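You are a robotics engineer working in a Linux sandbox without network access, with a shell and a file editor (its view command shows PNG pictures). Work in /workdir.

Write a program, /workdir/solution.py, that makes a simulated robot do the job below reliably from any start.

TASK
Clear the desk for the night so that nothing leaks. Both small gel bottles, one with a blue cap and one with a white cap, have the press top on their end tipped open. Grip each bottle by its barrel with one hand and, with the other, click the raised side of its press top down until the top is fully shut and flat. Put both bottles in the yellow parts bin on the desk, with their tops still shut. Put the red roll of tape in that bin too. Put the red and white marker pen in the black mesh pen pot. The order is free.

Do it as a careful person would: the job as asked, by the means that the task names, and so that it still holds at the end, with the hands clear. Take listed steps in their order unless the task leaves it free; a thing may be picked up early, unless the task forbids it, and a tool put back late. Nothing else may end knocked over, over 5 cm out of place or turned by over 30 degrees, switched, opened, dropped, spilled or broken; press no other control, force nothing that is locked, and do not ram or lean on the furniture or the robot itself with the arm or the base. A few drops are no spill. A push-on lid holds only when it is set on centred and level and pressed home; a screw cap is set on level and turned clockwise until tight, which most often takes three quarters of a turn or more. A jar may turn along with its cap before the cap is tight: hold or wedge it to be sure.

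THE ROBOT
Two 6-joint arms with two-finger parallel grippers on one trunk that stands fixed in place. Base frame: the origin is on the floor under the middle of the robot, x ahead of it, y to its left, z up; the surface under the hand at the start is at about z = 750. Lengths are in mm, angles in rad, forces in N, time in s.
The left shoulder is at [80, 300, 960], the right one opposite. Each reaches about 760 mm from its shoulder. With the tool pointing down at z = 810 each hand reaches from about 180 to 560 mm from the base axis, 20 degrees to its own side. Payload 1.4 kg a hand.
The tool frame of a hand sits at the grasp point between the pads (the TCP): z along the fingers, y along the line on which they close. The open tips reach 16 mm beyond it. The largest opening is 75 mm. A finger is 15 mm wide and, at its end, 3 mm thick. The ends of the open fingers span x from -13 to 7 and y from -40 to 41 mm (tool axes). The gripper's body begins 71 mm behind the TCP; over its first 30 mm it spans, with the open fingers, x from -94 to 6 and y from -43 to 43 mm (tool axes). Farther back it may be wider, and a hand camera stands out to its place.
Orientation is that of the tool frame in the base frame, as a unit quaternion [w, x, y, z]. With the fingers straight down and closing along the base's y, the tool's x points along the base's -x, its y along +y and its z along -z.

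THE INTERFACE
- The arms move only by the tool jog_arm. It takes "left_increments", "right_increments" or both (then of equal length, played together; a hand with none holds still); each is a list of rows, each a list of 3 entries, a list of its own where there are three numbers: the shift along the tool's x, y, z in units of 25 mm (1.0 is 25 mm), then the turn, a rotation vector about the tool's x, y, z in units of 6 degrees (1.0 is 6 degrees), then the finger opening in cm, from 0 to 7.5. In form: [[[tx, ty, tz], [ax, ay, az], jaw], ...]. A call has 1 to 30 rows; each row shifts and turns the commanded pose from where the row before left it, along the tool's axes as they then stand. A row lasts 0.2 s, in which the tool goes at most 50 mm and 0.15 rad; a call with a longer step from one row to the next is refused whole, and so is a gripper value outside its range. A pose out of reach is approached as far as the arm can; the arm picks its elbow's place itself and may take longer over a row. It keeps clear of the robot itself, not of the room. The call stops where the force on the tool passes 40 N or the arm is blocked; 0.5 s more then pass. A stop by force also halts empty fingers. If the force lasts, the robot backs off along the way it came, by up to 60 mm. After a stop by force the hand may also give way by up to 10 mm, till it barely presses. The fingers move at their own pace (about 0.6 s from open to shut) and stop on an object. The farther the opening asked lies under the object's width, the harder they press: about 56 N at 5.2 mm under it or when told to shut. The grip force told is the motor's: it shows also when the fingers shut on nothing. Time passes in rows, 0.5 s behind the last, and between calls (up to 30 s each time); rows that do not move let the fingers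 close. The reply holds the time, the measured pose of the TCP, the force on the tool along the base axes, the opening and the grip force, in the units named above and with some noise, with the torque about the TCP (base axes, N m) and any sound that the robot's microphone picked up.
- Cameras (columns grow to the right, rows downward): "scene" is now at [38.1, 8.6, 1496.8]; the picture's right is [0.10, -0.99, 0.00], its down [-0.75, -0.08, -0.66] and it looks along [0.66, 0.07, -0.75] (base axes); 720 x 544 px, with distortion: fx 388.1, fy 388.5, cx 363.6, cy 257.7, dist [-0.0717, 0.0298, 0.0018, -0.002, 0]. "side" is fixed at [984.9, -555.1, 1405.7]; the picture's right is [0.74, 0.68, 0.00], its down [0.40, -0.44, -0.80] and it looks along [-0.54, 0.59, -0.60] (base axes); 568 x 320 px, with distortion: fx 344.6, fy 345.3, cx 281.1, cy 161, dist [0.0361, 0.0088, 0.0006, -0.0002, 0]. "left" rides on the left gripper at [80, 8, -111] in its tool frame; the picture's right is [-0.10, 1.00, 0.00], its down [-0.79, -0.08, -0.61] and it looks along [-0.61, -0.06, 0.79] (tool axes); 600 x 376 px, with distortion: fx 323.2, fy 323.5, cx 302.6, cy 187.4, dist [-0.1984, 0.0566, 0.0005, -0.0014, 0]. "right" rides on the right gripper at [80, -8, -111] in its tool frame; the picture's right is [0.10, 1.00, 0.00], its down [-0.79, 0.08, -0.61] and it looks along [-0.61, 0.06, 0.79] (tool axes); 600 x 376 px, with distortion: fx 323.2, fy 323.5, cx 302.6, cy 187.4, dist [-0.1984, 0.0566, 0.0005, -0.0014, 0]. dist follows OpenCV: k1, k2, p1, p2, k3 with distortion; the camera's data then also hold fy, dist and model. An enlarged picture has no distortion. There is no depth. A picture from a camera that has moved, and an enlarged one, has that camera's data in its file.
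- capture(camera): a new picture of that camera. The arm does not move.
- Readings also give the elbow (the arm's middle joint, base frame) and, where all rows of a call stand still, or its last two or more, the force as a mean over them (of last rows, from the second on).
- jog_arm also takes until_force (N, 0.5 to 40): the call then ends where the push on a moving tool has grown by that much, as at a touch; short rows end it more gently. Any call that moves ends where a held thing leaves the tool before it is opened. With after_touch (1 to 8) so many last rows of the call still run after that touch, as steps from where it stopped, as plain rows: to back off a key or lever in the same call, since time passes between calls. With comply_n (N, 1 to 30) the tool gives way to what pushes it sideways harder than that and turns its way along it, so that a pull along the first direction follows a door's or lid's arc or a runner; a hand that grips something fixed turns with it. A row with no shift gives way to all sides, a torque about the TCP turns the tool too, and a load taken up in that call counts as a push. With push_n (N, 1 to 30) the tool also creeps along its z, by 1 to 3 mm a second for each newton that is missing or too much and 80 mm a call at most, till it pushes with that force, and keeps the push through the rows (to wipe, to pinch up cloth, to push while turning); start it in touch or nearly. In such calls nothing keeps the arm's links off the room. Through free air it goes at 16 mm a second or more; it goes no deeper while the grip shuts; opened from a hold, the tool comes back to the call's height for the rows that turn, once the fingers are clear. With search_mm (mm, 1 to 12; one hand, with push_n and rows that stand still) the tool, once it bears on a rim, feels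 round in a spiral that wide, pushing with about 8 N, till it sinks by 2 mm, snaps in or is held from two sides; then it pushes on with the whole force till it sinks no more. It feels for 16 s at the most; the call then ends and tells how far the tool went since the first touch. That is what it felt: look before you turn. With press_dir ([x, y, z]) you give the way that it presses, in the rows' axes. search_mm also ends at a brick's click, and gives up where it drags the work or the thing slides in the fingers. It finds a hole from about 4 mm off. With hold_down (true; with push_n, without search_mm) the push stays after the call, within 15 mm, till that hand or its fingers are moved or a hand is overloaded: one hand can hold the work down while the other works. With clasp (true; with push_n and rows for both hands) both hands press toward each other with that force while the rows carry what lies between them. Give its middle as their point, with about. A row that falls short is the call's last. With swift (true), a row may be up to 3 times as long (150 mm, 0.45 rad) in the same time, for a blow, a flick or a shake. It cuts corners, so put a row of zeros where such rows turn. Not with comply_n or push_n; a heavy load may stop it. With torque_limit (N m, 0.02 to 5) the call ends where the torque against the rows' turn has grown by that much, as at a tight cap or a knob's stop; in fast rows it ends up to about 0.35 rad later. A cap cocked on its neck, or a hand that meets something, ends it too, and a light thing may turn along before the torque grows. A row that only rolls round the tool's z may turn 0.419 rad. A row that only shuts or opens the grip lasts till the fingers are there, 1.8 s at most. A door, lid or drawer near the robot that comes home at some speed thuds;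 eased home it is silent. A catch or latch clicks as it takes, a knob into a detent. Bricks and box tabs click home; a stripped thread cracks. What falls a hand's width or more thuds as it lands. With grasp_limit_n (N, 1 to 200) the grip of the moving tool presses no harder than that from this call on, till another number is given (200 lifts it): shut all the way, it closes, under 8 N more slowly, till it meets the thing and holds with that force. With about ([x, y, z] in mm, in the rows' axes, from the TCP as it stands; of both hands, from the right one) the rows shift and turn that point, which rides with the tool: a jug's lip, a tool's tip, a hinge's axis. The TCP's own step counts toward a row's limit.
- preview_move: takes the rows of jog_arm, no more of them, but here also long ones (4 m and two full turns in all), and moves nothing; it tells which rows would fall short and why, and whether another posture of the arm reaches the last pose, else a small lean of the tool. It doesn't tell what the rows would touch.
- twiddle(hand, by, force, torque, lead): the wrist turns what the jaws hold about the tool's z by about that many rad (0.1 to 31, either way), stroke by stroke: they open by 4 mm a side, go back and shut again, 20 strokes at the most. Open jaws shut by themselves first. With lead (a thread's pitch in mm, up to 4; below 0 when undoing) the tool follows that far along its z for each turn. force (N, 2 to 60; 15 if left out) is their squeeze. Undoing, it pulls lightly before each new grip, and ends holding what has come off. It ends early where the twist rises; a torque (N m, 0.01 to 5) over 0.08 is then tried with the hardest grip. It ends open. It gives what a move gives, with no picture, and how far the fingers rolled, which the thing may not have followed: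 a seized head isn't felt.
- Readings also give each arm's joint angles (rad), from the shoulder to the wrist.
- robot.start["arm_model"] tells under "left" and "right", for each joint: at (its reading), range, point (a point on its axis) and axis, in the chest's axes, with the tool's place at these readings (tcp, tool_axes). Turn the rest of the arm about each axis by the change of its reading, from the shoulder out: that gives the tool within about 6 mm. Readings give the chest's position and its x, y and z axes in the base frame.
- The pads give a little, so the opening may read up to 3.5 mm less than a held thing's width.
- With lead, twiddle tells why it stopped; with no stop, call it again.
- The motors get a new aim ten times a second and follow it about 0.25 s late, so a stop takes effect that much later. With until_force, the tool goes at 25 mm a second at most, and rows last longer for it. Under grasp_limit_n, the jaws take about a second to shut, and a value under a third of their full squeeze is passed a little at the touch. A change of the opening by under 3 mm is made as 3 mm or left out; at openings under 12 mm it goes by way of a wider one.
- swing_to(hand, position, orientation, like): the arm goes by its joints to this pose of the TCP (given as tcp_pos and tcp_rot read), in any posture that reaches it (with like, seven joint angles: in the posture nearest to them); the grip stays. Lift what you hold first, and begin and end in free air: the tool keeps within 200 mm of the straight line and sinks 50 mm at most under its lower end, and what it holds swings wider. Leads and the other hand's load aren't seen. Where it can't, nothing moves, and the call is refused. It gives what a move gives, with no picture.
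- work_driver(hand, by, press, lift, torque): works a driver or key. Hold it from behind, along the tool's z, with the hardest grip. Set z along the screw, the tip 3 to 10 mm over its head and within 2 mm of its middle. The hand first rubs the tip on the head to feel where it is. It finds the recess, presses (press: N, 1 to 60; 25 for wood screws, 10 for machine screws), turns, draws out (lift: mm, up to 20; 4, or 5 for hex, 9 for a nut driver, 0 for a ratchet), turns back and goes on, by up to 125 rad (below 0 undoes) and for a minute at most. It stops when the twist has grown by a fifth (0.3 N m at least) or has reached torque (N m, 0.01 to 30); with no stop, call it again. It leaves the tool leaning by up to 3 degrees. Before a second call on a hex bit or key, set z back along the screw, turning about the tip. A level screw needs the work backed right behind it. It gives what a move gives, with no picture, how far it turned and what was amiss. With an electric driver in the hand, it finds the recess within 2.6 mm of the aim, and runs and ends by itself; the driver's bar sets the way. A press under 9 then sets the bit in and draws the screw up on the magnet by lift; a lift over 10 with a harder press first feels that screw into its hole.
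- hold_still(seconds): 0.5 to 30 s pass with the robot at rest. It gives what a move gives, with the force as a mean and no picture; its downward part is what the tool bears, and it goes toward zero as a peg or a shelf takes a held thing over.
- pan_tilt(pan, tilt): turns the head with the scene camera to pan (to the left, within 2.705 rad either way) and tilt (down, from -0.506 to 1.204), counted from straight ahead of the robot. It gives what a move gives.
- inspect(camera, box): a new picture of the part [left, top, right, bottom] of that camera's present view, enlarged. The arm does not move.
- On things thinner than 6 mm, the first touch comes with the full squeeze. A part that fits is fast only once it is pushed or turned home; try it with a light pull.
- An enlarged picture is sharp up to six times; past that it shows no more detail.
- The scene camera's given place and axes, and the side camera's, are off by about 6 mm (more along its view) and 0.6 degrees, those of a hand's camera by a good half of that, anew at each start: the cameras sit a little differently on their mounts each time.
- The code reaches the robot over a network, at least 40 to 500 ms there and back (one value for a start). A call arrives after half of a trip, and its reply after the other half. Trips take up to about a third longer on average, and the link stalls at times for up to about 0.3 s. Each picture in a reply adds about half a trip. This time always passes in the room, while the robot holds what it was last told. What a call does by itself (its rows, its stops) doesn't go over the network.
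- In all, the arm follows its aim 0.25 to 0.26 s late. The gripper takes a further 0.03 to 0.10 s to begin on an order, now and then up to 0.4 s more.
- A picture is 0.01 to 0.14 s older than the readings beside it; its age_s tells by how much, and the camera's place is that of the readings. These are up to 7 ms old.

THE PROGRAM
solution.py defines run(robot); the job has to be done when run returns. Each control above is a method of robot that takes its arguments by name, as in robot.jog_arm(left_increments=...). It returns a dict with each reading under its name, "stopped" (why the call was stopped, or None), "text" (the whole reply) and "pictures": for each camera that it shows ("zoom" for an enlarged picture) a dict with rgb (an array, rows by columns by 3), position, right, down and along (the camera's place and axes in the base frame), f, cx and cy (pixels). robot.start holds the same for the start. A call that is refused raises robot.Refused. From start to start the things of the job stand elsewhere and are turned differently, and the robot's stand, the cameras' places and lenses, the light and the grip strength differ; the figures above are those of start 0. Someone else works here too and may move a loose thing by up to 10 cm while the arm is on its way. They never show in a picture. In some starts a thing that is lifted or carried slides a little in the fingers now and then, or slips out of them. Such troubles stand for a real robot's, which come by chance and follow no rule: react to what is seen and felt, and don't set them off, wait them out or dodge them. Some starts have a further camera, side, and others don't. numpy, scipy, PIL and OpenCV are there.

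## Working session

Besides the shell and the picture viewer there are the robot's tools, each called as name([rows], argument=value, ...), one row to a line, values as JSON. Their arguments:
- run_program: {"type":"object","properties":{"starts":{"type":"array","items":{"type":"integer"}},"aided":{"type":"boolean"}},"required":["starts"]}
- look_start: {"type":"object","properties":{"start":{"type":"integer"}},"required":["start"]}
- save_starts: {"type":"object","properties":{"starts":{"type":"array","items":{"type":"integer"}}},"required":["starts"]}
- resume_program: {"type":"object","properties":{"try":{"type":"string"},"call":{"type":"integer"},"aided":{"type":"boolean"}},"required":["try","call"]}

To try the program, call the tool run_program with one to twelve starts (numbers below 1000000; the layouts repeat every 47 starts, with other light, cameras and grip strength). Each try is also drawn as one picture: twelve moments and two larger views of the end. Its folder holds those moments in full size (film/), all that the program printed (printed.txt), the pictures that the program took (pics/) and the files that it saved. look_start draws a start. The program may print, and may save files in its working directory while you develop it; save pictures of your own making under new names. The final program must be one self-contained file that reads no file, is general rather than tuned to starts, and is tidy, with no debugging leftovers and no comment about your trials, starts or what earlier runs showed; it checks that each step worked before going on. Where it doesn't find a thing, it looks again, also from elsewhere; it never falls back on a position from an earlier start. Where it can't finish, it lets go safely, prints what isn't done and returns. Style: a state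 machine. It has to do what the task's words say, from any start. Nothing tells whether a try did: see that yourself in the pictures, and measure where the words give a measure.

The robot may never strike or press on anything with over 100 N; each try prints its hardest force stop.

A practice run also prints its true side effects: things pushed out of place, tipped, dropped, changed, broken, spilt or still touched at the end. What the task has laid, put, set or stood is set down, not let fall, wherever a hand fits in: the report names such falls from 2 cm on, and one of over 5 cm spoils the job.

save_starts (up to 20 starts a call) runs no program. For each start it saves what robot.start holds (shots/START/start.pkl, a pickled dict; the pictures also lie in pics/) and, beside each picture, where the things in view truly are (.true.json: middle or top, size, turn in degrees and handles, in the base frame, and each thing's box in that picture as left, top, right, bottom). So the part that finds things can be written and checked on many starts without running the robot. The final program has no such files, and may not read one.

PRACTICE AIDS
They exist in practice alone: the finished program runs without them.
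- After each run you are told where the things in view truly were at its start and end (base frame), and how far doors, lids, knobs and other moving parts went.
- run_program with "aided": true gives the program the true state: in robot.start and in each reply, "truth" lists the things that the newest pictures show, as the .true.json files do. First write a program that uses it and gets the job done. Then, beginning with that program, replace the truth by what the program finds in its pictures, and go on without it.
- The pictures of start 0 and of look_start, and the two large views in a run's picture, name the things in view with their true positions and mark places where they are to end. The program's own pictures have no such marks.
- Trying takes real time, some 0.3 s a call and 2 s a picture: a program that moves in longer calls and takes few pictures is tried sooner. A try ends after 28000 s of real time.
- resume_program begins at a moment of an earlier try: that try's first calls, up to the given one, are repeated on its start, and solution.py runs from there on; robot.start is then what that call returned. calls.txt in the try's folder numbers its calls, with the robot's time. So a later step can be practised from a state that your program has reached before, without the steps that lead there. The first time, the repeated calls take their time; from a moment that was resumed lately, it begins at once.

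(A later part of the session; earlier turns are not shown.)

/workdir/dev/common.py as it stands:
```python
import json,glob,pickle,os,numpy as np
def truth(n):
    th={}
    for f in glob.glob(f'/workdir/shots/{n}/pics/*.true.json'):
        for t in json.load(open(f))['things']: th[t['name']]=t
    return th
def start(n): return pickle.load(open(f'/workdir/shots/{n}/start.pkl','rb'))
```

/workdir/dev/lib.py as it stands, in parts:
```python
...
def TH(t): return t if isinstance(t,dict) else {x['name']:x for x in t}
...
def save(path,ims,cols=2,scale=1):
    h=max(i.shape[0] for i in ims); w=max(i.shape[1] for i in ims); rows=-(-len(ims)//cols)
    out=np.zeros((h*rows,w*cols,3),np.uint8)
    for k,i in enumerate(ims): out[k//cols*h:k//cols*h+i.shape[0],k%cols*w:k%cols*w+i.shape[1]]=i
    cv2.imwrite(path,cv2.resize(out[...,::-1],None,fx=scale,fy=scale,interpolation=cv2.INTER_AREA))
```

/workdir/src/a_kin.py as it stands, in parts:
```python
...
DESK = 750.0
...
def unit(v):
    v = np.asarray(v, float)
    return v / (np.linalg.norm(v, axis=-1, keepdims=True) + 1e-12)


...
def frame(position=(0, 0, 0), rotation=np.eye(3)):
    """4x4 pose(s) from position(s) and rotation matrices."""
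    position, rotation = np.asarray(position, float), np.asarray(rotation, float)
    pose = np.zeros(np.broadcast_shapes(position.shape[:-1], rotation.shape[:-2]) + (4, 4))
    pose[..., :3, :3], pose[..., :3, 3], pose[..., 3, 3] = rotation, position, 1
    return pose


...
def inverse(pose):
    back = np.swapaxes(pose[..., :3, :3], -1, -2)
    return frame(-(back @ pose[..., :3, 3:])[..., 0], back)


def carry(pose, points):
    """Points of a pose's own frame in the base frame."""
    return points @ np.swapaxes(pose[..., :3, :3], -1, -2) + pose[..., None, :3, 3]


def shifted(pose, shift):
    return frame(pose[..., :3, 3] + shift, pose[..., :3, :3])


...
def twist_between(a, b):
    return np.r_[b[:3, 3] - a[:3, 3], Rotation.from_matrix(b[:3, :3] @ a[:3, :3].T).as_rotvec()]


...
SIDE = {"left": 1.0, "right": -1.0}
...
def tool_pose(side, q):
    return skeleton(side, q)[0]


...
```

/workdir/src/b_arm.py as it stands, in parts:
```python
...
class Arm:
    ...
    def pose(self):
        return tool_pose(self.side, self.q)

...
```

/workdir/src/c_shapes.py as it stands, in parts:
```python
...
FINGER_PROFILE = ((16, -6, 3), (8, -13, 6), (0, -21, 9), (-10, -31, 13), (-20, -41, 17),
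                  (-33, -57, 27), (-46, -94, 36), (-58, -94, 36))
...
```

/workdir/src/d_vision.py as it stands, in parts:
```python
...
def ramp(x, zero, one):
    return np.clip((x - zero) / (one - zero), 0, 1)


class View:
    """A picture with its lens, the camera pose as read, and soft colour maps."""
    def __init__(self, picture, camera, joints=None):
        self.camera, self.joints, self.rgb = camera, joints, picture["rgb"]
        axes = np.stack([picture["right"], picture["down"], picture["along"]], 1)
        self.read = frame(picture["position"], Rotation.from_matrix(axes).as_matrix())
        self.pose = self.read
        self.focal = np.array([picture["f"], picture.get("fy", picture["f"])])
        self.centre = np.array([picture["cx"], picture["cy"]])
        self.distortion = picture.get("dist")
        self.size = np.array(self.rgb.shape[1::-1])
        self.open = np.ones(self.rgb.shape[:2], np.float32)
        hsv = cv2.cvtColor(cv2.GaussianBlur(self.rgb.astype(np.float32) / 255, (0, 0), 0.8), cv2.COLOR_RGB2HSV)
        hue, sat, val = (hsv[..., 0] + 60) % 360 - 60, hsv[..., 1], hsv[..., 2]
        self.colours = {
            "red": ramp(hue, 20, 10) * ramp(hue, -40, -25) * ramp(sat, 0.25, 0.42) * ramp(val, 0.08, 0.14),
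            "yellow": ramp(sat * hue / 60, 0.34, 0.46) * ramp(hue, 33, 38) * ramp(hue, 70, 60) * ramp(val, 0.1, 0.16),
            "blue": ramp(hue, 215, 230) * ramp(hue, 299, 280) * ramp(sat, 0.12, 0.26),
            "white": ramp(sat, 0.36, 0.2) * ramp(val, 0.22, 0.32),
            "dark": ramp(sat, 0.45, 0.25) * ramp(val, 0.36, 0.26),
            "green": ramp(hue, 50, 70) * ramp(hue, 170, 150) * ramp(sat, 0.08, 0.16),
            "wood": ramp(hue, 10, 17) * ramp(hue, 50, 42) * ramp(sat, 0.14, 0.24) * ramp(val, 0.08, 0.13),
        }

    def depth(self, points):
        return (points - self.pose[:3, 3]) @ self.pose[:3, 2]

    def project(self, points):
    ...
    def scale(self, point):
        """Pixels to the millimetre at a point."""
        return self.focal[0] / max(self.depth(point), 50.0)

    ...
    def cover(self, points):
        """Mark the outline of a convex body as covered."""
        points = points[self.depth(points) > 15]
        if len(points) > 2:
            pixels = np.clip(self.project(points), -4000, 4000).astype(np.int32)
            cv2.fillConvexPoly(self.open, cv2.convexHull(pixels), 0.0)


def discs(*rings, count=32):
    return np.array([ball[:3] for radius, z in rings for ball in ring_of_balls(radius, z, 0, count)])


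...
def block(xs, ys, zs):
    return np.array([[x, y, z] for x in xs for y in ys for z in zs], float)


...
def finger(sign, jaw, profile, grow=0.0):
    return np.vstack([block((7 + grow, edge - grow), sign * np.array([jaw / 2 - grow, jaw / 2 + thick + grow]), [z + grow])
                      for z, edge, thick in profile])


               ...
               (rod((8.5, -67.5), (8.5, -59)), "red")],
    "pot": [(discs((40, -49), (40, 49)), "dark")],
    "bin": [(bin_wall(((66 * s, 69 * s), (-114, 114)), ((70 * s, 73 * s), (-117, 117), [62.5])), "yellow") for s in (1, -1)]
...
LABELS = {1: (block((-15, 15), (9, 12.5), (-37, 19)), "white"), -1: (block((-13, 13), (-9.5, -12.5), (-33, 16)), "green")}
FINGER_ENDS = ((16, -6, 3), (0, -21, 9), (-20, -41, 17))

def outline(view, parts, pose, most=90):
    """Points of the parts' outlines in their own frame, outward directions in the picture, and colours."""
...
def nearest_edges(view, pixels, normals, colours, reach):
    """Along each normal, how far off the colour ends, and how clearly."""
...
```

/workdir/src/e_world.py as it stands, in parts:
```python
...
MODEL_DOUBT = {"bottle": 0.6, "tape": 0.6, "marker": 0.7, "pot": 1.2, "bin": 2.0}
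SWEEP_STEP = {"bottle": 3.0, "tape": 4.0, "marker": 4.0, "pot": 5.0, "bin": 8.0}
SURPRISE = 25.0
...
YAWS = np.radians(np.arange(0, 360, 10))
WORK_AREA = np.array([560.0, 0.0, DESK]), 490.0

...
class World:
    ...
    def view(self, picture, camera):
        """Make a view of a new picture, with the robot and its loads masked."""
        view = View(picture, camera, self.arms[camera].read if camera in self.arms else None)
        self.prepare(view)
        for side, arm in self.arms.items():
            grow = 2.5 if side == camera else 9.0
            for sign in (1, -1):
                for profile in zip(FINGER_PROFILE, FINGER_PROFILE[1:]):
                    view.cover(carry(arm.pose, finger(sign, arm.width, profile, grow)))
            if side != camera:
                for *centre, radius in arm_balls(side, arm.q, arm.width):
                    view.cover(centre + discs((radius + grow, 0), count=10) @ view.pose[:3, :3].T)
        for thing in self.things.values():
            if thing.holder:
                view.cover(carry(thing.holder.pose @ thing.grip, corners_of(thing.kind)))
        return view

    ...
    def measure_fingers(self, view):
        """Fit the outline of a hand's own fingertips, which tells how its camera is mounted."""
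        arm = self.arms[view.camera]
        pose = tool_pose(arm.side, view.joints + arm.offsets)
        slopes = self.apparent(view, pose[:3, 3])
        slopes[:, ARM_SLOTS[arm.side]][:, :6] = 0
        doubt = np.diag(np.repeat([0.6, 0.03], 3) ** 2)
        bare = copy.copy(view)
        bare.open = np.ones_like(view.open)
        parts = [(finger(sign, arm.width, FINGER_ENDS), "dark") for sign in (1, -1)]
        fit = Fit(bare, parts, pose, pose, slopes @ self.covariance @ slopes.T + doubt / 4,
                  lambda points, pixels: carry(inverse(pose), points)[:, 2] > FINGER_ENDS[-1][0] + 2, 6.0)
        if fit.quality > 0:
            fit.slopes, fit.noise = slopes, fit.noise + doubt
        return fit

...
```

View /workdir/view/w1.png

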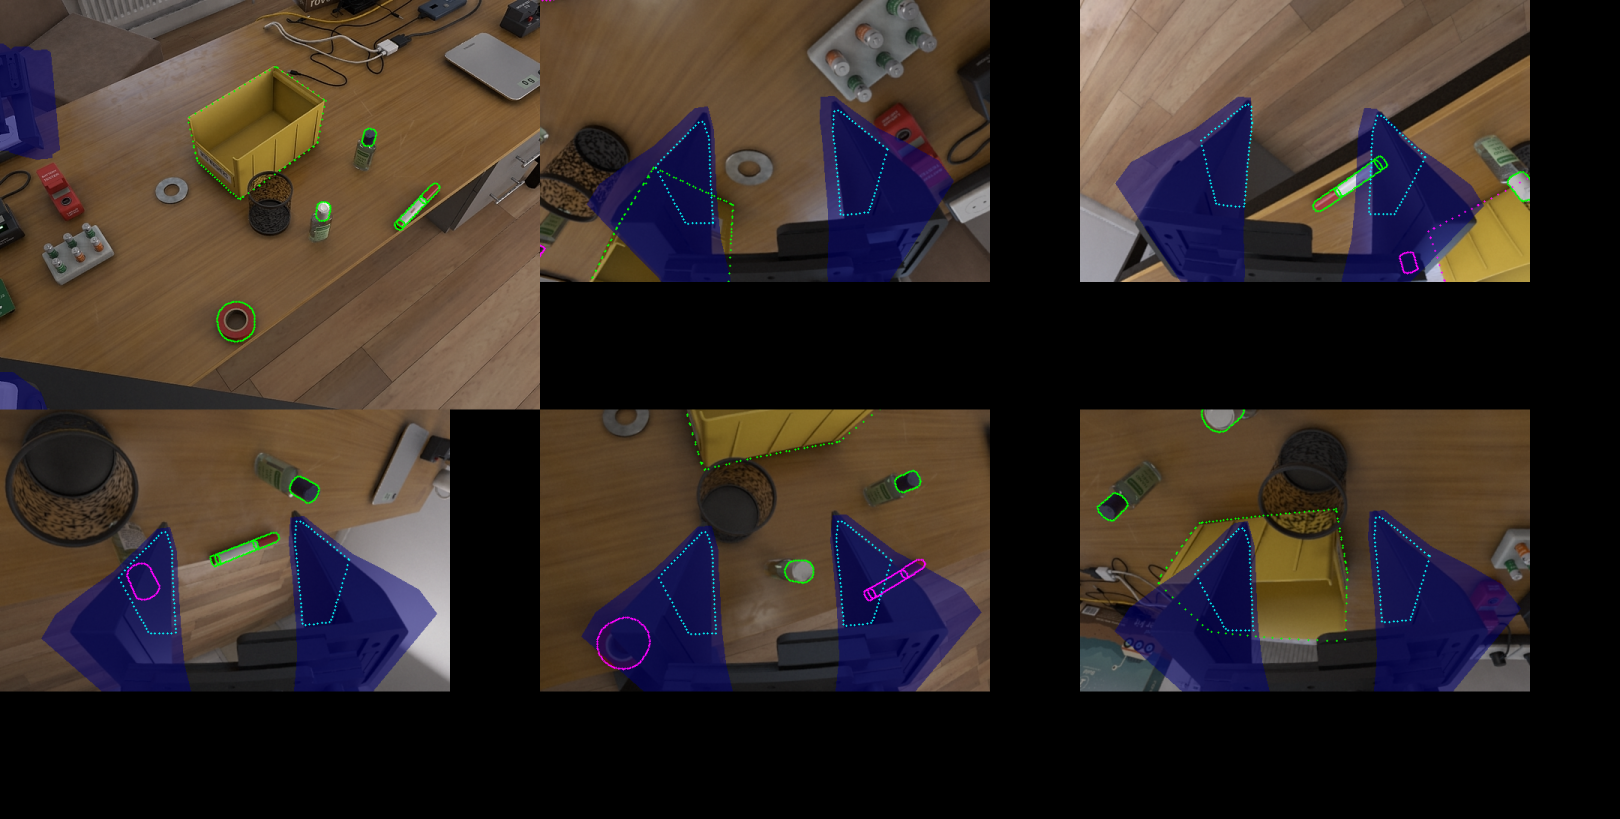

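```bash
cd /workdir; export OMP_NUM_THREADS=1; cat > dev/w2.py <<'EOF'
exec(open('/workdir/dev/lib.py').read())
from common import start
# median silhouette over starts, re-projected to a nominal pinhole in the tool frame
out=[]
for side in SIDE:
    ims=[]
    for n in range(47):
        s=start(n); p=s['pictures'][side]; v=View(p,side); w_,x,y,z=s[side+'_tcp_rot']
        T=frame(s[side+'_tcp_pos'],Rotation.from_quat([x,y,z,w_]).as_matrix()); v.pose=inverse(T)@v.read
        if n==0:
            ref=View(p,side); ref.pose=v.pose.copy(); ref.distortion=None; ref.focal=np.array([520.,520]); ref.centre=np.array([500.,180])
            g=np.moveaxis(np.indices((560,1000)),0,-1)[...,::-1]; rays=np.concatenate([(g-ref.centre)/ref.focal,np.ones((560,1000,1))],-1)*140
            pts=carry(ref.pose,rays.reshape(-1,3)).reshape(560,1000,3); print(ref.pose[:3,3],s[side+'_grip_width'])
        px=v.project(pts).astype(np.float32); ims.append(cv2.remap(p['rgb'],px[...,0],px[...,1],cv2.INTER_LINEAR))
    im=np.median(ims,0); im=(np.clip(im/120,0,1)**.8*255).astype(np.uint8)
    for sg in (1,-1):
        for z,edge,th in FINGER_PROFILE:
            for x in (7,edge):
                for y in (37.5,37.5+th):
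                    u,vv=ref.project(np.array([x,sg*y,z],float)); cv2.circle(im,(int(u),int(vv)),2,(0,255,0) if x==7 else (255,0,0),-1)
    out.append(im)
save('/workdir/view/w2.png',out,1)
EOF
python3 dev/w2.py
```

```text
[  79.7    7.8 -111.5] 75.0
[  80.3   -7.5 -110.8] 75.0
```

View /workdir/view/w2.png

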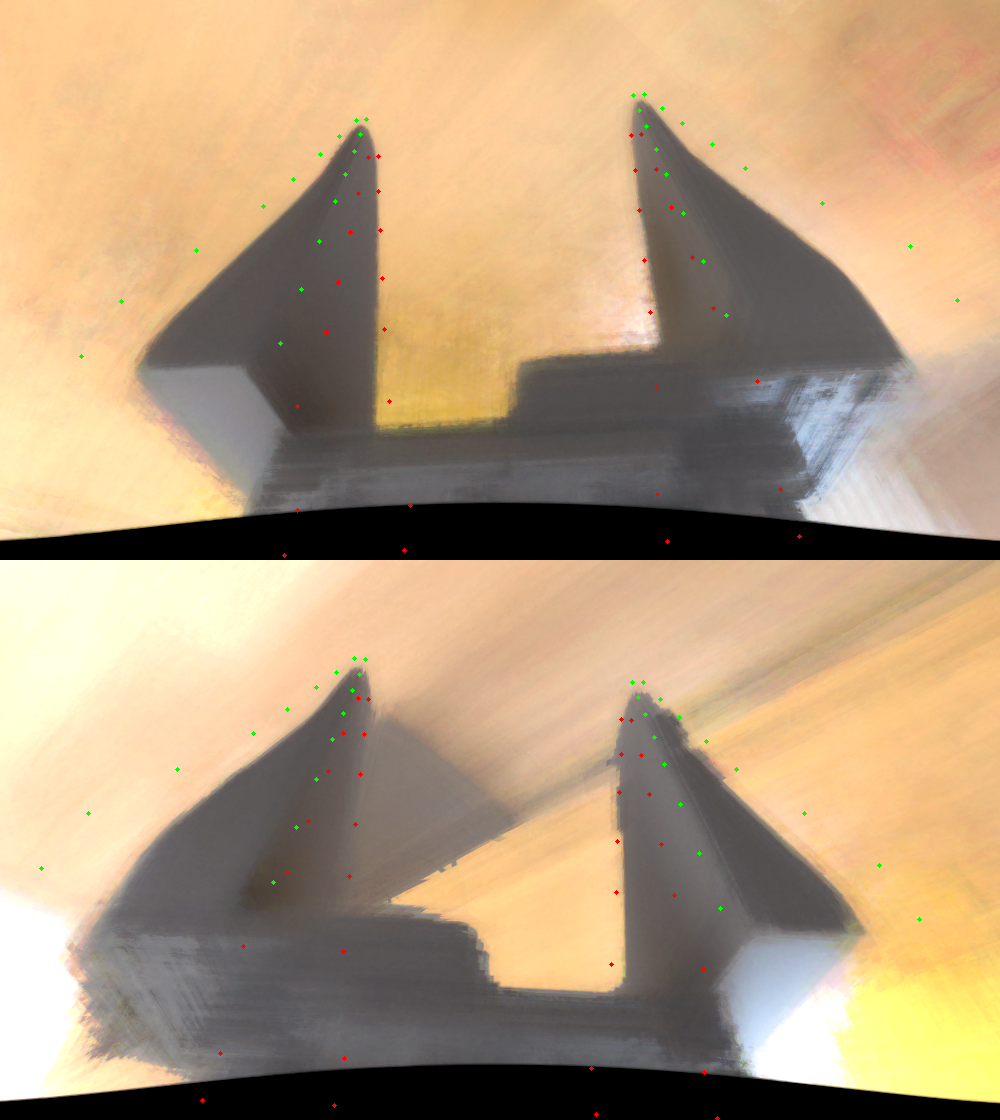

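```bash
cd /workdir; export OMP_NUM_THREADS=1; cat > dev/w3.py <<'EOF'
exec(open('/workdir/dev/lib.py').read())
from common import start
from scipy.optimize import least_squares
np.set_printoptions(precision=2)
V=[]
for side in SIDE:
    for n in range(50):
        s=start(n); p=s['pictures'][side]; v=View(p,side); q=np.delete(np.array(s[side+'_joint angles']),2)
        v.pose=v.read=inverse(tool_pose(side,q))@v.read; v.colours={'dark':v.colours['dark']}; V.append(v)
print(np.mean([v.pose[:3,3] for v in V[:50]],0),np.std([v.pose[:3,3] for v in V[:50]],0))
def parts(P):
    rows=[(16,P[0],P[1],P[2]),(13,P[3],P[4],P[5]),(0,P[6],P[7],6),(-24,P[8],P[9],6)]
    def piece(rs,s): return np.vstack([block((back,edge),s*np.array([37.5,37.5+th]),[z]) for z,edge,th,back in rs])
    return [(piece(r,s),'dark') for s in (1,-1) for r in (rows[:3],rows[2:])]
P=np.array([-4,1.5,3,-8,3,6,-20,6,-44,15.])
lee=np.diag([3,3,4,.006,.006,.006])**2
for it in range(5):
    obs=[];tw=[]
    for v in V:
        v.pose=v.read
        f=Fit(v,parts(P),np.eye(4),np.eye(4),lee,lambda pts,px:pts[:,2]>-20,6.)
        if f.quality<.6: continue
        tw.append(twist_between(np.eye(4),f.pose))
        sp,nr,c=outline(v,parts(P),f.pose); px=v.project(carry(f.pose,sp)); off,con=nearest_edges(v,px,nr,c,4); k=(con>.45)&(sp[:,2]>-20)
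        obs.append((v,f.pose,(px+nr*off[:,None])[k],f.quality))
    tw=np.array(tw); m=tw.mean(0); print(len(obs),np.mean([o[3] for o in obs]),'mean',m[:3],'sd',tw.std(0)[:3],'L',tw[:len(tw)//2].mean(0)[:3])
    def res(P):
        r=[]
        for v,pose,e,_ in obs[::2]:
            d=[]
            for pts,_ in parts(P):
                h=cv2.convexHull(v.project(carry(shifted(pose,-m[:3]),pts)).astype(np.float32))[:,0].astype(float); n_=unit((np.roll(h,-1,0)-h)[:,::-1]*[1,-1])
                d.append(((e[:,None]-h)*n_).sum(-1).max(1))
            r.append(np.min(d,0))
        return np.concatenate(r)
    P0=P.copy(); o=least_squares(lambda P:np.r_[res(P),(P-P0)*.5],P,loss='soft_l1',diff_step=.02); P=o.x; print(P,np.sqrt(np.mean(o.fun**2)))
ims=[]
for v,pose,e,q in obs[::16][:6]:
    im=(np.clip(v.rgb/150,0,1)*255).astype(np.uint8)[60:260,120:480]; im=cv2.resize(im,None,fx=2,fy=2); sp,nr,c=outline(v,parts(P),pose)
    for u,vv in (v.project(carry(pose,sp))-[120,60]+.25)*2: cv2.circle(im,(int(u+.5),int(vv+.5)),1,(0,255,0),-1)
    ims.append(im)
save('/workdir/view/w2.png',ims[:4],2)
EOF
python3 dev/w3.py
```

```text
[  80.39    7.71 -111.24] [0.87 0.96 0.2 ]
89 0.8014439541658097 mean [-0.51 -0.31 -3.79] sd [2.72 2.24 3.24] L [-0.1  -0.06 -5.15]
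[  1.36   1.5    1.35  -6.02   3.09   5.85 -16.3    4.49 -35.69  12.13] 1.349856828433305
90 0.8576078601639675 mean [ 0.22 -0.45 -0.71] sd [2.61 2.21 2.99] L [ 0.33 -0.08 -1.41]
[ -0.38   1.5   -0.38  -5.41   2.23   6.75 -16.14   4.95 -32.56  11.34] 1.221111771151296
89 0.8590261482265844 mean [ 0.03 -0.48 -0.24] sd [2.59 2.23 3.13] L [ 0.22 -0.08 -0.98]
[  1.3    1.5    1.3   -5.35   2.18   6.79 -16.48   4.96 -32.29  11.27] 1.24525792793276
91 0.8581862938628859 mean [-0.02 -0.49 -0.24] sd [2.62 2.21 3.17] L [ 0.14 -0.08 -0.89]
[ -0.08   1.5   -0.08  -5.44   2.     6.89 -16.2    4.96 -32.79  11.08] 1.2385444109649164
90 0.8587250116168595 mean [ 0.08 -0.48 -0.28] sd [2.58 2.21 3.14] L [ 0.26 -0.12 -1.01]
[  0.57   1.5    0.57  -5.25   2.16   6.8  -16.5    4.98 -32.35  11.24] 1.255555540569014
```

View /workdir/view/w2.png

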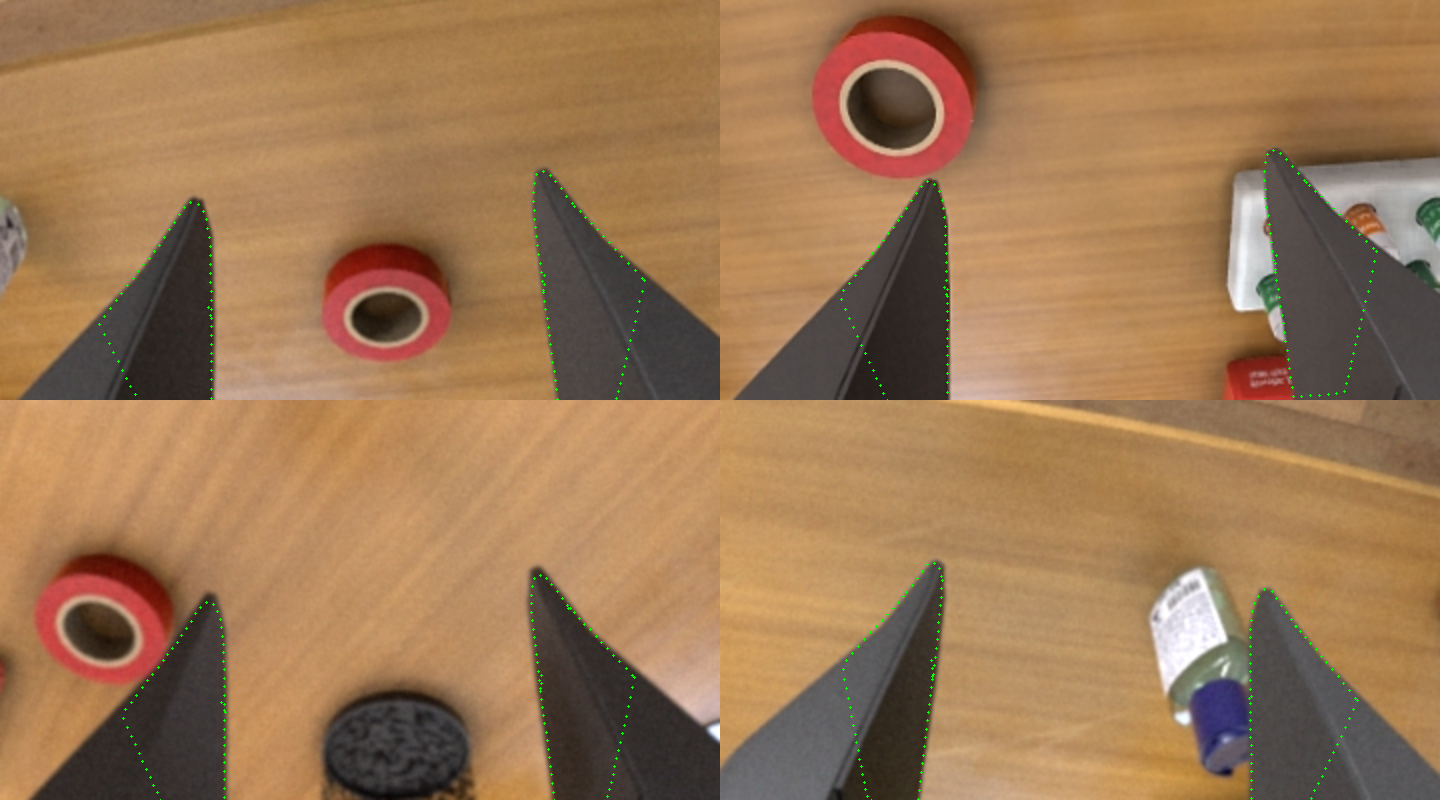

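```bash
cd /workdir; export OMP_NUM_THREADS=1; python3 - <<'EOF'
s=open('/workdir/src/d_vision.py').read()
s=s.replace("FINGER_ENDS = ((16, -6, 3), (0, -21, 9), (-20, -41, 17))","FINGER_ENDS = ((14.5, -4, 1.7), (0, -16.4, 4.7), (-24, -32.4, 11))")
s=s.replace("block((7 + grow, edge - grow)","block((6.5 + grow, edge - grow)")
s=s.replace('''            "wood": ramp(hue, 10, 17) * ramp(hue, 50, 42) * ramp(sat, 0.14, 0.24) * ramp(val, 0.08, 0.13),
        }
''','''            "wood": ramp(hue, 10, 17) * ramp(hue, 50, 42) * ramp(sat, 0.14, 0.24) * ramp(val, 0.08, 0.13),
        }
        glow = val * sat
        usual = np.average(glow, weights=self.colours["wood"] + 1e-6)
        self.colours["mesh"] = cv2.dilate(ramp(glow, 0.8 * usual, 0.3 * usual) * ramp(val, 0.42, 0.3), np.ones((1, 1)))
''')
s=s.replace('''(40, 49)), "dark")''','''(40, 49)), "mesh")''')
open('/workdir/src/d_vision.py','w').write(s)
s=open('/workdir/src/e_world.py').read()
s=s.replace('''parts = [(finger(sign, arm.width, FINGER_ENDS), "dark") for sign in (1, -1)]''','''parts = [(finger(sign, arm.width, ends), "dark") for sign in (1, -1) for ends in zip(FINGER_ENDS, FINGER_ENDS[1:])]''')
s=s.replace("FINGER_ENDS[-1][0] + 2","FINGER_ENDS[-1][0] + 4")
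s=s.replace('''            if side != camera:
''','''            view.cover(carry(arm.pose, block((4, -94), (-70, 70), (-48, -100))))
            if side != camera:
''').replace("grow = 2.5 if","grow = 2.0 if")
open('/workdir/src/e_world.py','w').write(s)
EOF
cat > dev/w4.py <<'EOF'
exec(open('/workdir/dev/lib.py').read())
ims=[]
for n in (3,12,43):
    d=pickle.load(open(f'/workdir/runs/008_start{n}/data.pkl','rb')); c=np.array(TH(d['truth'])['pen pot']['centre'])
    pics=[d['scene'][1][1],d['scene'][6][1]]+[h['pic'] for h in d['hand'] if h['name']=='pen pot'][:2]
    for p in pics:
        v=View(p,'x'); u=v.project(c); r=int(85*v.scale(c))
        M=np.array([[100/r,0,100-u[0]*100/r],[0,100/r,100-u[1]*100/r]])
        ims.append(cv2.warpAffine((np.clip(v.rgb/170,0,1)*255).astype(np.uint8),M,(200,200))); ims.append(cv2.warpAffine((v.colours['mesh'][...,None]*np.ones(3)*255).astype(np.uint8),M,(200,200)))
save('/workdir/view/w2.png',ims,8)
EOF
python3 dev/w4.py
```

```text
(no output)
```

View /workdir/view/w2.png

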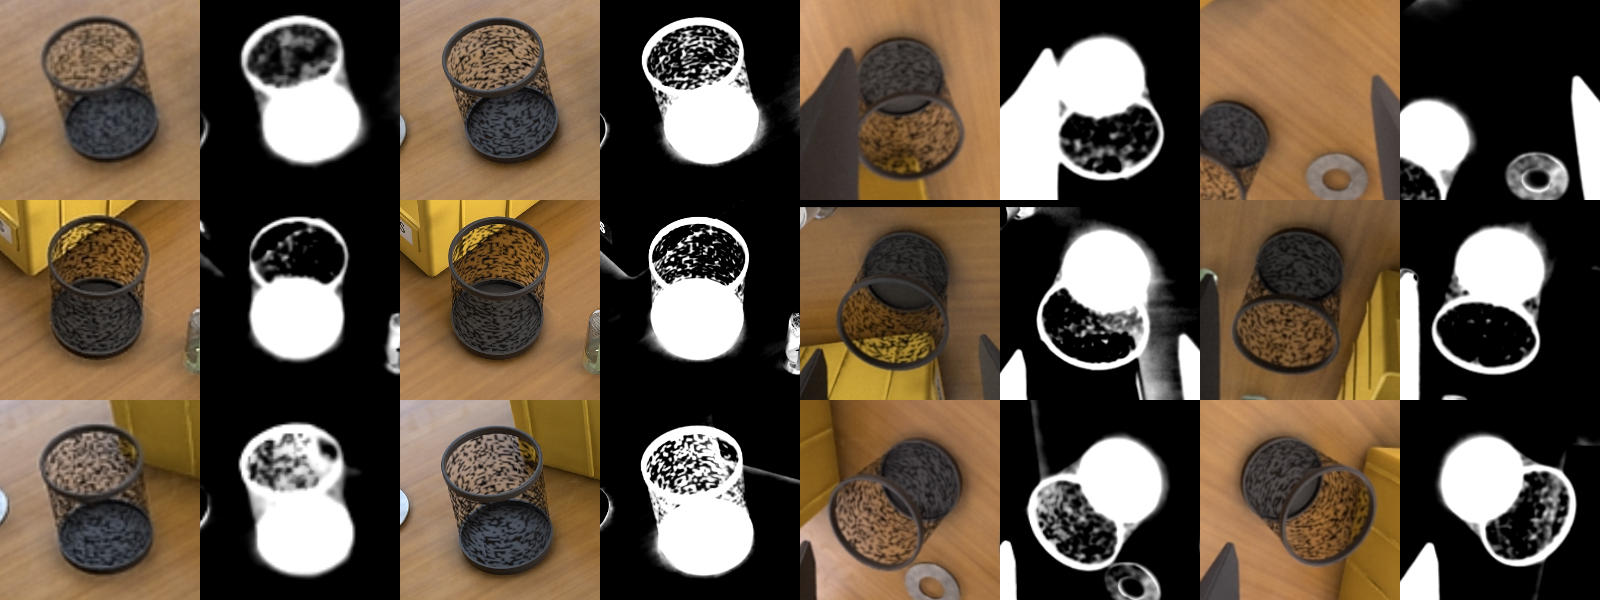

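```bash
cd /workdir; export OMP_NUM_THREADS=1; python3 - <<'EOF'
s=open('/workdir/src/d_vision.py').read()
s=s.replace('''cv2.dilate(ramp(glow, 0.8 * usual, 0.3 * usual) * ramp(val, 0.42, 0.3), np.ones((1, 1)))''','''ramp(glow, 0.72 * usual, 0.22 * usual) * ramp(val, 0.42, 0.3)''')
s=s.replace('''[(discs((40, -49), (40, 49)), "mesh")]''','''[(discs((40, -49), (40, -43)), "mesh"), (discs((40, 45), (40, 49)), "mesh")]''')
open('/workdir/src/d_vision.py','w').write(s)
s=open('/workdir/src/e_world.py').read()
s=s.replace('"pot": 5.0','"pot": 3.5').replace("np.array([560.0, 0.0, DESK]), 490.0","np.array([620.0, 0.0, DESK]), 490.0")
open('/workdir/src/e_world.py','w').write(s)
EOF
python3 dev/w1.py 12 | grep -v "cand [^p]" | cut -c1-170;  python3 dev/w1.py 3 | grep -v "cand" | cut -c1-180
```

```text
bin True [688.0, 115.0, 812.0] 1.8s
      cand pot [530.  70.] 0.64 q 0.88 share 1.00
      cand pot [530.  70.] 0.62 q 0.88 share 1.00
      cand pot [137.   9.] 0.34 q 0.47 share 0.19
      cand pot [137. 111.] 0.28 q 0.20 share 0.31
      cand pot [ 704. -490.] 0.27 q 0.45 share 0.16
pot True [518.0, 66.0, 799.0] 0.2s
tape True [297.0, 93.0, 759.0] 0.1s
marker True [583.0, -222.0, 759.0] 2.2s
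blue bottle True [678.0, -110.0, 794.0] 0.1s
white bottle True [488.0, -31.0, 794.0] 0.3s
bl[3.5 7. ] wh[3.6 5.1] ta[6.3 4.1] ma[6.9 7.6] po[3.5 5.2] bi[2.2 4.8]
hand gel bot 0.1s bl:0.72/1.00 wh:1.00/0.52 ma:0.82/0.56 bi:1.00/0.22!  | bl[4.9 5. ] wh[4.9 1.6] ta[7.3 0.2] ma[8.8 3.8] po[4.1 1.8] bi[2.5 1.4]
nearly empty 0.1s wh:0.87/1.00 po:0.87/0.66  | bl[-1.6  6.7] wh[0.1 2.7] ta[3.6 1.5] ma[2.8 6.1] po[-0.7  2.6] bi[-3.6  2.1]
left 0.1s po:0.82/0.80 F | bl[-7.6  9.4] wh[-5.3  4.9] ta[-1.8  3.1] ma[-2.7  8.9] po[-6.5  4.8] bi[-10.1   4.5]
right 0.2s wh:0.68/0.58 ma:0.69/0.25! F | bl[-9.2  4.7] wh[-6.7  0.7] ta[-2.9 -0.6] ma[-4.6  4.2] po[-7.8  0.5] bi[-11.4  -0.3]
left hand ge 0.2s bl:0.46/1.00! ma:0.52/1.00 po:0.94/0.95 F | bl[-6.7  2.8] wh[-4.9 -0.6] ta[-1.6 -1.3] ma[-2.6  2. ] po[-5.7 -0.4] bi[-8.7 -1.5]
left nearly  0.1s bl:0.54/1.00 wh:0.84/1.00 po:0.93/0.90 bi:0.78/0.54 F | bl[-0.8  0.7] wh[ 0.7 -1.4] ta[ 4.3 -0.8] ma[1.3 0.6] po[ 0.3 -1.4] bi[-2.5 -3.8]
left pen pot 0.1s bl:0.70/1.00 wh:0.90/0.48 po:0.85/1.00 bi:0.80/0.42 F | bl[-0.6  1.5] wh[ 0.5 -0.4] ta[3.8 0.4] ma[1.2 1.2] po[-0.4 -0.2] bi[-3.1 -3.2]
left parts b 0.1s po:0.85/0.21! bi:0.83/0.66 F | bl[-0.8  2.4] wh[-0.1  0.6] ta[2.7 1.6] ma[0.6 2. ] po[-1.1  1. ] bi[-1.1 -0.3]
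left nearly  0.1s bl:0.55/0.98 wh:0.73/1.00 ma:0.80/0.71 po:0.98/1.00 bi:0.83/0.13! F | bl[-1.3  2.4] wh[-0.3  0.8] ta[2.7 1.6] ma[0.4 2.4] po[-1.4  1. ] bi[-1.4 -0.4]
left pen pot 0.1s po:0.79/1.00 bi:0.90/0.36 F | bl[-1.4  2.2] wh[-0.4  0.5] ta[2.6 1.3] ma[0.3 2.1] po[-1.7  0.7] bi[-2.  -1.4]
left nearly  0.1s bl:0.59/0.71 ma:0.75/1.00 bi:1.00/0.12! F | bl[-0.4  1.4] wh[0.5 0.1] ta[3.4 1. ] ma[1.5 1.3] po[-0.4  0.5] bi[-0.5 -1.5]
left pen pot 0.1s wh:0.98/1.00 ma:0.71/1.00 po:0.81/1.00 bi:0.97/0.29! F | bl[-0.1  1.2] wh[ 0.8 -0.1] ta[3.7 0.7] ma[1.8 1.2] po[-0.3  0.3] bi[-0.4 -1.7]
left parts b 0.1s po:0.93/0.51 bi:0.84/0.64 F | bl[-0.1  1.4] wh[0.6 0.2] ta[3.4 1.1] ma[1.7 1.3] po[-0.2  0.7] bi[-0.6 -1.1]
left nearly  0.2s wh:0.98/1.00 ta:1.00/1.00 ma:0.64/0.19! po:0.88/0.90 bi:0.96/0.23! F | bl[0.2 0.5] wh[ 0.2 -0.4] ta[-0.1  0.4] ma[ 1.8 -0.2] po[-0.4  0.3] bi[-0.3 -1.5]
left pen pot 0.1s ta:0.98/0.59 po:0.77/0.53 bi:0.98/0.47 F | bl[0.3 0.2] wh[ 0.  -0.7] ta[-0.5 -0. ] ma[ 1.8 -0.6] po[-0.4  0.1] bi[-0.2 -1.3]
left nearly  0.2s bl:0.74/1.00 wh:0.82/1.00 ta:1.00/1.00 ma:0.76/0.19! po:1.00/1.00 bi:1.00/0.16! F | bl[-0.8  0.2] wh[-0.4 -0.7] ta[-1.2 -0.2] ma[ 1.1 -0.5] po[-1.  0.] 
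right hand g 0.1s bl:0.69/1.00 ma:0.58/0.65 bi:1.00/0.15! F | bl[2.2 3.3] wh[1.3 1.6] ta[-0.2  1.3] ma[3.8 2. ] po[0.3 2.6] bi[0.3 2. ]
right nearly 0.1s wh:0.79/1.00 ma:0.45/0.39! po:0.99/0.81 bi:0.93/0.15! F | bl[-0.2  0.5] wh[-0.6 -0.1] ta[-1.4  0.4] ma[ 0.9 -0.2] po[-1.   0.5] bi[-0.9 -0.9]
right marker 0.2s bl:0.26/0.88! ta:1.00/0.20! ma:0.78/1.00 bi:1.00/0.17! F | bl[0.  0.1] wh[-0.6 -0.3] ta[-1.5  0.4] ma[ 1.  -0.8] po[-1.   0.4] bi[-0.8 -1.1]
right pen po 0.1s ta:1.00/0.43 po:0.79/0.52 F | bl[-1.6 -0.8] wh[-1.7 -0.6] ta[-2.   1.7] ma[-1.  -1.8] po[-1.9  0.1] bi[-1.4 -2.1]
right hand g 0.1s bl:0.52/1.00 wh:0.82/1.00 bi:1.00/0.13! F | bl[-2.3 -1.2] wh[-2.  -1.2] ta[-2.9  1.3] ma[-1.7 -2.1] po[-2.3 -0.3] bi[-1.9 -2.7]
right nearly 0.1s wh:0.72/1.00 po:0.83/1.00 bi:0.48/0.24! F | bl[-2.2 -1.3] wh[-2.  -1.1] ta[-2.8  1.5] ma[-1.7 -2.1] po[-2.3 -0.3] bi[-1.8 -2.7]
right marker 0.1s bl:0.74/1.00 ma:0.61/1.00 bi:0.89/0.26! F | bl[-2.  -1.1] wh[-1.8 -0.8] ta[-2.6  1.8] ma[-1.2 -1.8] po[-2.1  0.1] bi[-1.6 -2.3]
right pen po 0.1s ta:1.00/0.41 po:0.82/0.74 bi:0.87/0.35 F | bl[-1.9 -0.9] wh[-1.7 -0.7] ta[-2.3  1.9] ma[-1.  -1.7] po[-2.   0.2] bi[-1.8 -2.1]
right hand g 0.1s bl:0.72/1.00 wh:0.73/1.00 po:0.93/0.43 bi:0.97/0.57 F | bl[-1.5 -0.6] wh[-1.4 -0.5] ta[-2.2  2.2] ma[-0.7 -1.5] po[-1.8  0.5] bi[-2.3 -1.6]
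right hand g 0.1s bl:0.00/1.00! ma:0.58/0.56 F | bl[-1.8 -0.9] wh[-1.6 -0.8] ta[-2.4  1.9] ma[-1.1 -1.6] po[-1.9  0.2] bi[-2.4 -2. ]
right nearly 0.1s wh:0.73/1.00 ma:0.69/0.46 po:0.88/0.36 bi:0.88/0.53 F | bl[-1.9 -1.1] wh[-1.6 -1. ] ta[-2.4  1.9] ma[-1.2 -1.8] po[-2.   0.1] bi[-2.8 -2.1]
right marker 0.1s ma:0.63/1.00 F | bl[-1.9 -0.8] wh[-1.6 -0.7] ta[-2.4  2.1] ma[-1.2 -1.4] po[-2.   0.3] bi[-2.8 -1.8]
[[ 0.     0.005 -0.011  0.02   0.012  0.074]
 [-1.493  0.512  5.402 -0.007 -0.002  0.   ]
 [-0.014 -0.007  0.011  0.001 -0.032 -0.031]
 [-2.874  1.305  4.711 -0.01  -0.008 -0.004]
 [-2.911 -0.703 -9.923 -0.013  0.005  0.009]]
bin True [645.0, 83.0, 812.0] 1.7s
pot True [571.0, 296.0, 799.0] 0.3s
tape True [296.0, 132.0, 759.0] 0.1s
marker True [410.0, 48.0, 759.0] 1.8s
blue bottle True [556.0, -57.0, 794.0] 0.1s
white bottle True [396.0, 164.0, 794.0] 0.3s
bl[-3.2  2.3] wh[-2.4 -0.8] ta[1.1 0.8] ma[1.3 1.6] po[-1.6 -2.2] bi[-5.7 -2.1]
hand gel bot 0.1s bl:0.61/1.00 ma:0.80/0.47 bi:0.98/0.38  | bl[-1.2  1.2] wh[-1.1 -1.8] ta[ 2.3 -0.7] ma[2.3 0.4] po[ 0. -3.] bi[-4.5 -1.9]
nearly empty 0.1s wh:0.69/1.00 ta:1.00/0.56 ma:0.86/0.90 po:0.94/0.15! bi:0.96/0.22!  | bl[-3.2  2.1] wh[-2.  -1.5] ta[ 0.4 -0.3] ma[0.7 1.1] po[-1.7 -2.9] bi[-6.7 -1.3]
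left 0.2s wh:0.73/1.00 ta:1.00/0.23! ma:0.78/1.00 po:0.97/0.30 bi:0.95/0.18! F | bl[-6.5  6.2] wh[-5.9  2.4] ta[-3.5  2.9] ma[-2.9  4.6] po[-6.6  1.1] bi[-10.7   3.2]
right 0.2s bl:0.00/0.42! ma:1.00/0.13! bi:1.00/0.11! F | bl[-6.5  6.2] wh[-5.9  2.4] ta[-3.5  2.9] ma[-2.9  4.6] po[-6.6  1.1] bi[-10.7   3.2]
left hand ge 0.1s bl:0.10/1.00! bi:0.79/0.37 F | bl[-11.1   2.6] wh[-12.9  -1.3] ta[-10.8  -1.7] ma[-9.3  0.3] po[-15.6  -1. ] bi[-15.2  -1.2]
left nearly  0.1s bl:0.00/0.24! wh:0.81/0.72 po:1.00/0.21! bi:0.93/0.26! F | bl[-5.4  1.7] wh[-6.9 -1.4] ta[-5.  -1.6] ma[-3.5 -0. ] po[-8.1 -0.5] bi[-9.5 -3. ]
left pen pot 0.1s wh:0.55/1.00 ta:0.95/0.23! ma:1.00/0.19! po:0.90/0.64 F | bl[-8.1  2.7] wh[-9.4 -0.5] ta[-8.  -0.9] ma[-6.5  0.8] po[-11.9   0.9] bi[-12.2  -1.4]
left parts b 0.1s bl:0.27/0.58! bi:0.82/0.72 F | bl[-8.2  4.1] wh[-9.6  1.3] ta[-8.2  1. ] ma[-6.6  2.6] po[-89.1 -59.2] bi[-11.5  -0.5]
left hand ge 0.1s bl:0.00/1.00! ma:0.94/0.62 bi:0.63/0.42 F | bl[-11.1   4.4] wh[-12.9   2.9] ta[-12.2   2.1] ma[-10.3   3. ] po[-92.2 -57.8] bi[-14.2   1.1]
left nearly  0.1s wh:0.89/0.57 ta:0.93/1.00 ma:0.85/0.96 po:0.00/0.29! bi:0.89/0.63 F | bl[-12.    5.7] wh[-13.2   3.7] ta[-13.1   2.8] ma[-11.    4.4] po[-93.  -57.2] bi[-14.6   2
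left insulat 0.1s wh:0.57/0.66 ta:0.99/0.84 ma:0.89/0.51 bi:0.94/0.31 F | bl[-11.7   4.6] wh[-13.5   3.2] ta[-14.4   1.9] ma[-11.4   3.4] po[-93.4 -57.4] bi[-14.7   1.7]
left pen pot 0.1s wh:1.00/0.23! po:0.00/1.00! bi:0.96/0.24! F | bl[-11.8   4.7] wh[-13.5   3.3] ta[-14.5   2. ] ma[-11.5   3.5] po[-93.5 -57.4] bi[-14.7   1.8]
left parts b 0.1s po:0.00/0.18! bi:0.71/0.77 F | bl[-11.4   4.1] wh[-13.1   3. ] ta[-14.3   1.7] ma[-11.2   3.1] po[-93.1 -57.6] bi[-14.    0.9]
left nearly  0.1s wh:0.78/1.00 ta:0.97/0.82 ma:0.86/0.59 po:0.00/0.21! bi:0.89/0.38 F | bl[-11.2   3.9] wh[-13.1   3. ] ta[-14.4   1.6] ma[-11.2   3. ] po[-93.  -57.6] bi[-13.5   0
left marker  0.1s bl:0.59/1.00 wh:0.66/0.67 ta:1.00/0.69 ma:0.83/1.00 bi:0.93/0.40 F | bl[-10.4   3.9] wh[-13.2   3.3] ta[-14.6   2.1] ma[-11.2   3.5] po[-92.9 -56.9] bi[-13.1   2.
left pen pot 0.1s po:0.00/0.71! bi:0.97/0.36 F | bl[-10.8   4.4] wh[-13.4   3.8] ta[-14.7   2.6] ma[-11.4   4.1] po[-93.2 -56.5] bi[-13.2   2.6]
right hand g 0.2s bl:0.75/1.00 wh:0.79/1.00 ta:1.00/0.54 ma:0.92/1.00 po:0.00/0.41! bi:0.92/0.48 F | bl[-9.8  4.6] wh[-13.    4.1] ta[-14.3   2.8] ma[-10.9   4.5] po[-92.9 -55.8] b
right nearly 0.1s wh:0.61/0.69 ta:1.00/0.37 ma:0.87/1.00 po:0.00/0.21! bi:0.93/0.44 F | bl[-7.1  9.3] wh[-11.8   7.3] ta[-12.6   5.5] ma[-8.7  8.2] po[-92.7 -51.1] bi[-11.1   9. ]
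right marker 0.1s wh:0.75/1.00 ta:0.99/1.00 ma:0.89/1.00 bi:0.97/0.36 F | bl[-7.5  9.2] wh[-11.8   7. ] ta[-12.7   5.2] ma[-8.8  7.8] po[-92.8 -51.5] bi[-11.4   8.6]
right hand g 0.1s bl:0.16/1.00! ma:0.68/0.41 bi:0.71/0.49 F | bl[-7.3  9. ] wh[-11.8   6.9] ta[-12.6   5.1] ma[-8.7  7.7] po[-92.8 -51.6] bi[-11.3   8.5]
right hand g 0.1s bl:0.49/0.64! ma:0.78/0.17! bi:1.00/0.39 F | bl[-7.3  9.2] wh[-11.8   7.1] ta[-12.6   5.2] ma[-8.6  7.9] po[-92.8 -51.4] bi[-11.4   8.8]
right marker 0.2s wh:0.63/1.00 ta:1.00/0.56 ma:0.82/1.00 po:0.07/1.00! bi:1.00/0.16! F | bl[-7.3  9.2] wh[-11.8   7.1] ta[-12.5   5.2] ma[-8.6  7.9] po[-92.8 -51.4] bi[-11.4   8.7]
right parts  0.1s bl:0.53/1.00 po:0.00/0.48! bi:0.92/0.62 F | bl[-5.8 10.1] wh[-11.4   7.5] ta[-12.1   5.3] ma[-7.9  8.2] po[-92.7 -50.5] bi[-10.6   9.5]
right hand g 0.1s bl:0.79/1.00 ta:1.00/0.62 bi:0.90/0.29! F | bl[-6.1  9.6] wh[-11.5   7.2] ta[-12.3   5. ] ma[-8.1  7.8] po[-92.6 -51. ] bi[-10.7   8.9]
right marker 0.1s bl:0.66/1.00 ma:0.71/0.68 po:0.00/0.55! bi:1.00/0.13! F | bl[-5.9  9.6] wh[-11.5   7.3] ta[-12.2   5.1] ma[-8.2  8. ] po[-92.7 -50.9] bi[-10.7   9.1]
right parts  0.1s bl:1.00/0.14! bi:0.91/0.58  | bl[-6.2  9.5] wh[-11.6   7.2] ta[-12.3   5.1] ma[-8.3  7.9] po[-92.6 -51. ] bi[-10.5   8.9]
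[[ -0.013  -0.002  -0.002   0.061   0.037   0.042]
 [ -0.894  -2.018   1.948  -0.01    0.002   0.   ]
 [  0.018  -0.003   0.008   0.009   0.002   0.   ]
 [  2.813  -1.746   0.283  -0.006   0.003   0.003]
 [ -1.913   2.252 -11.606  -0.013  -0.012  -0.017]]
```

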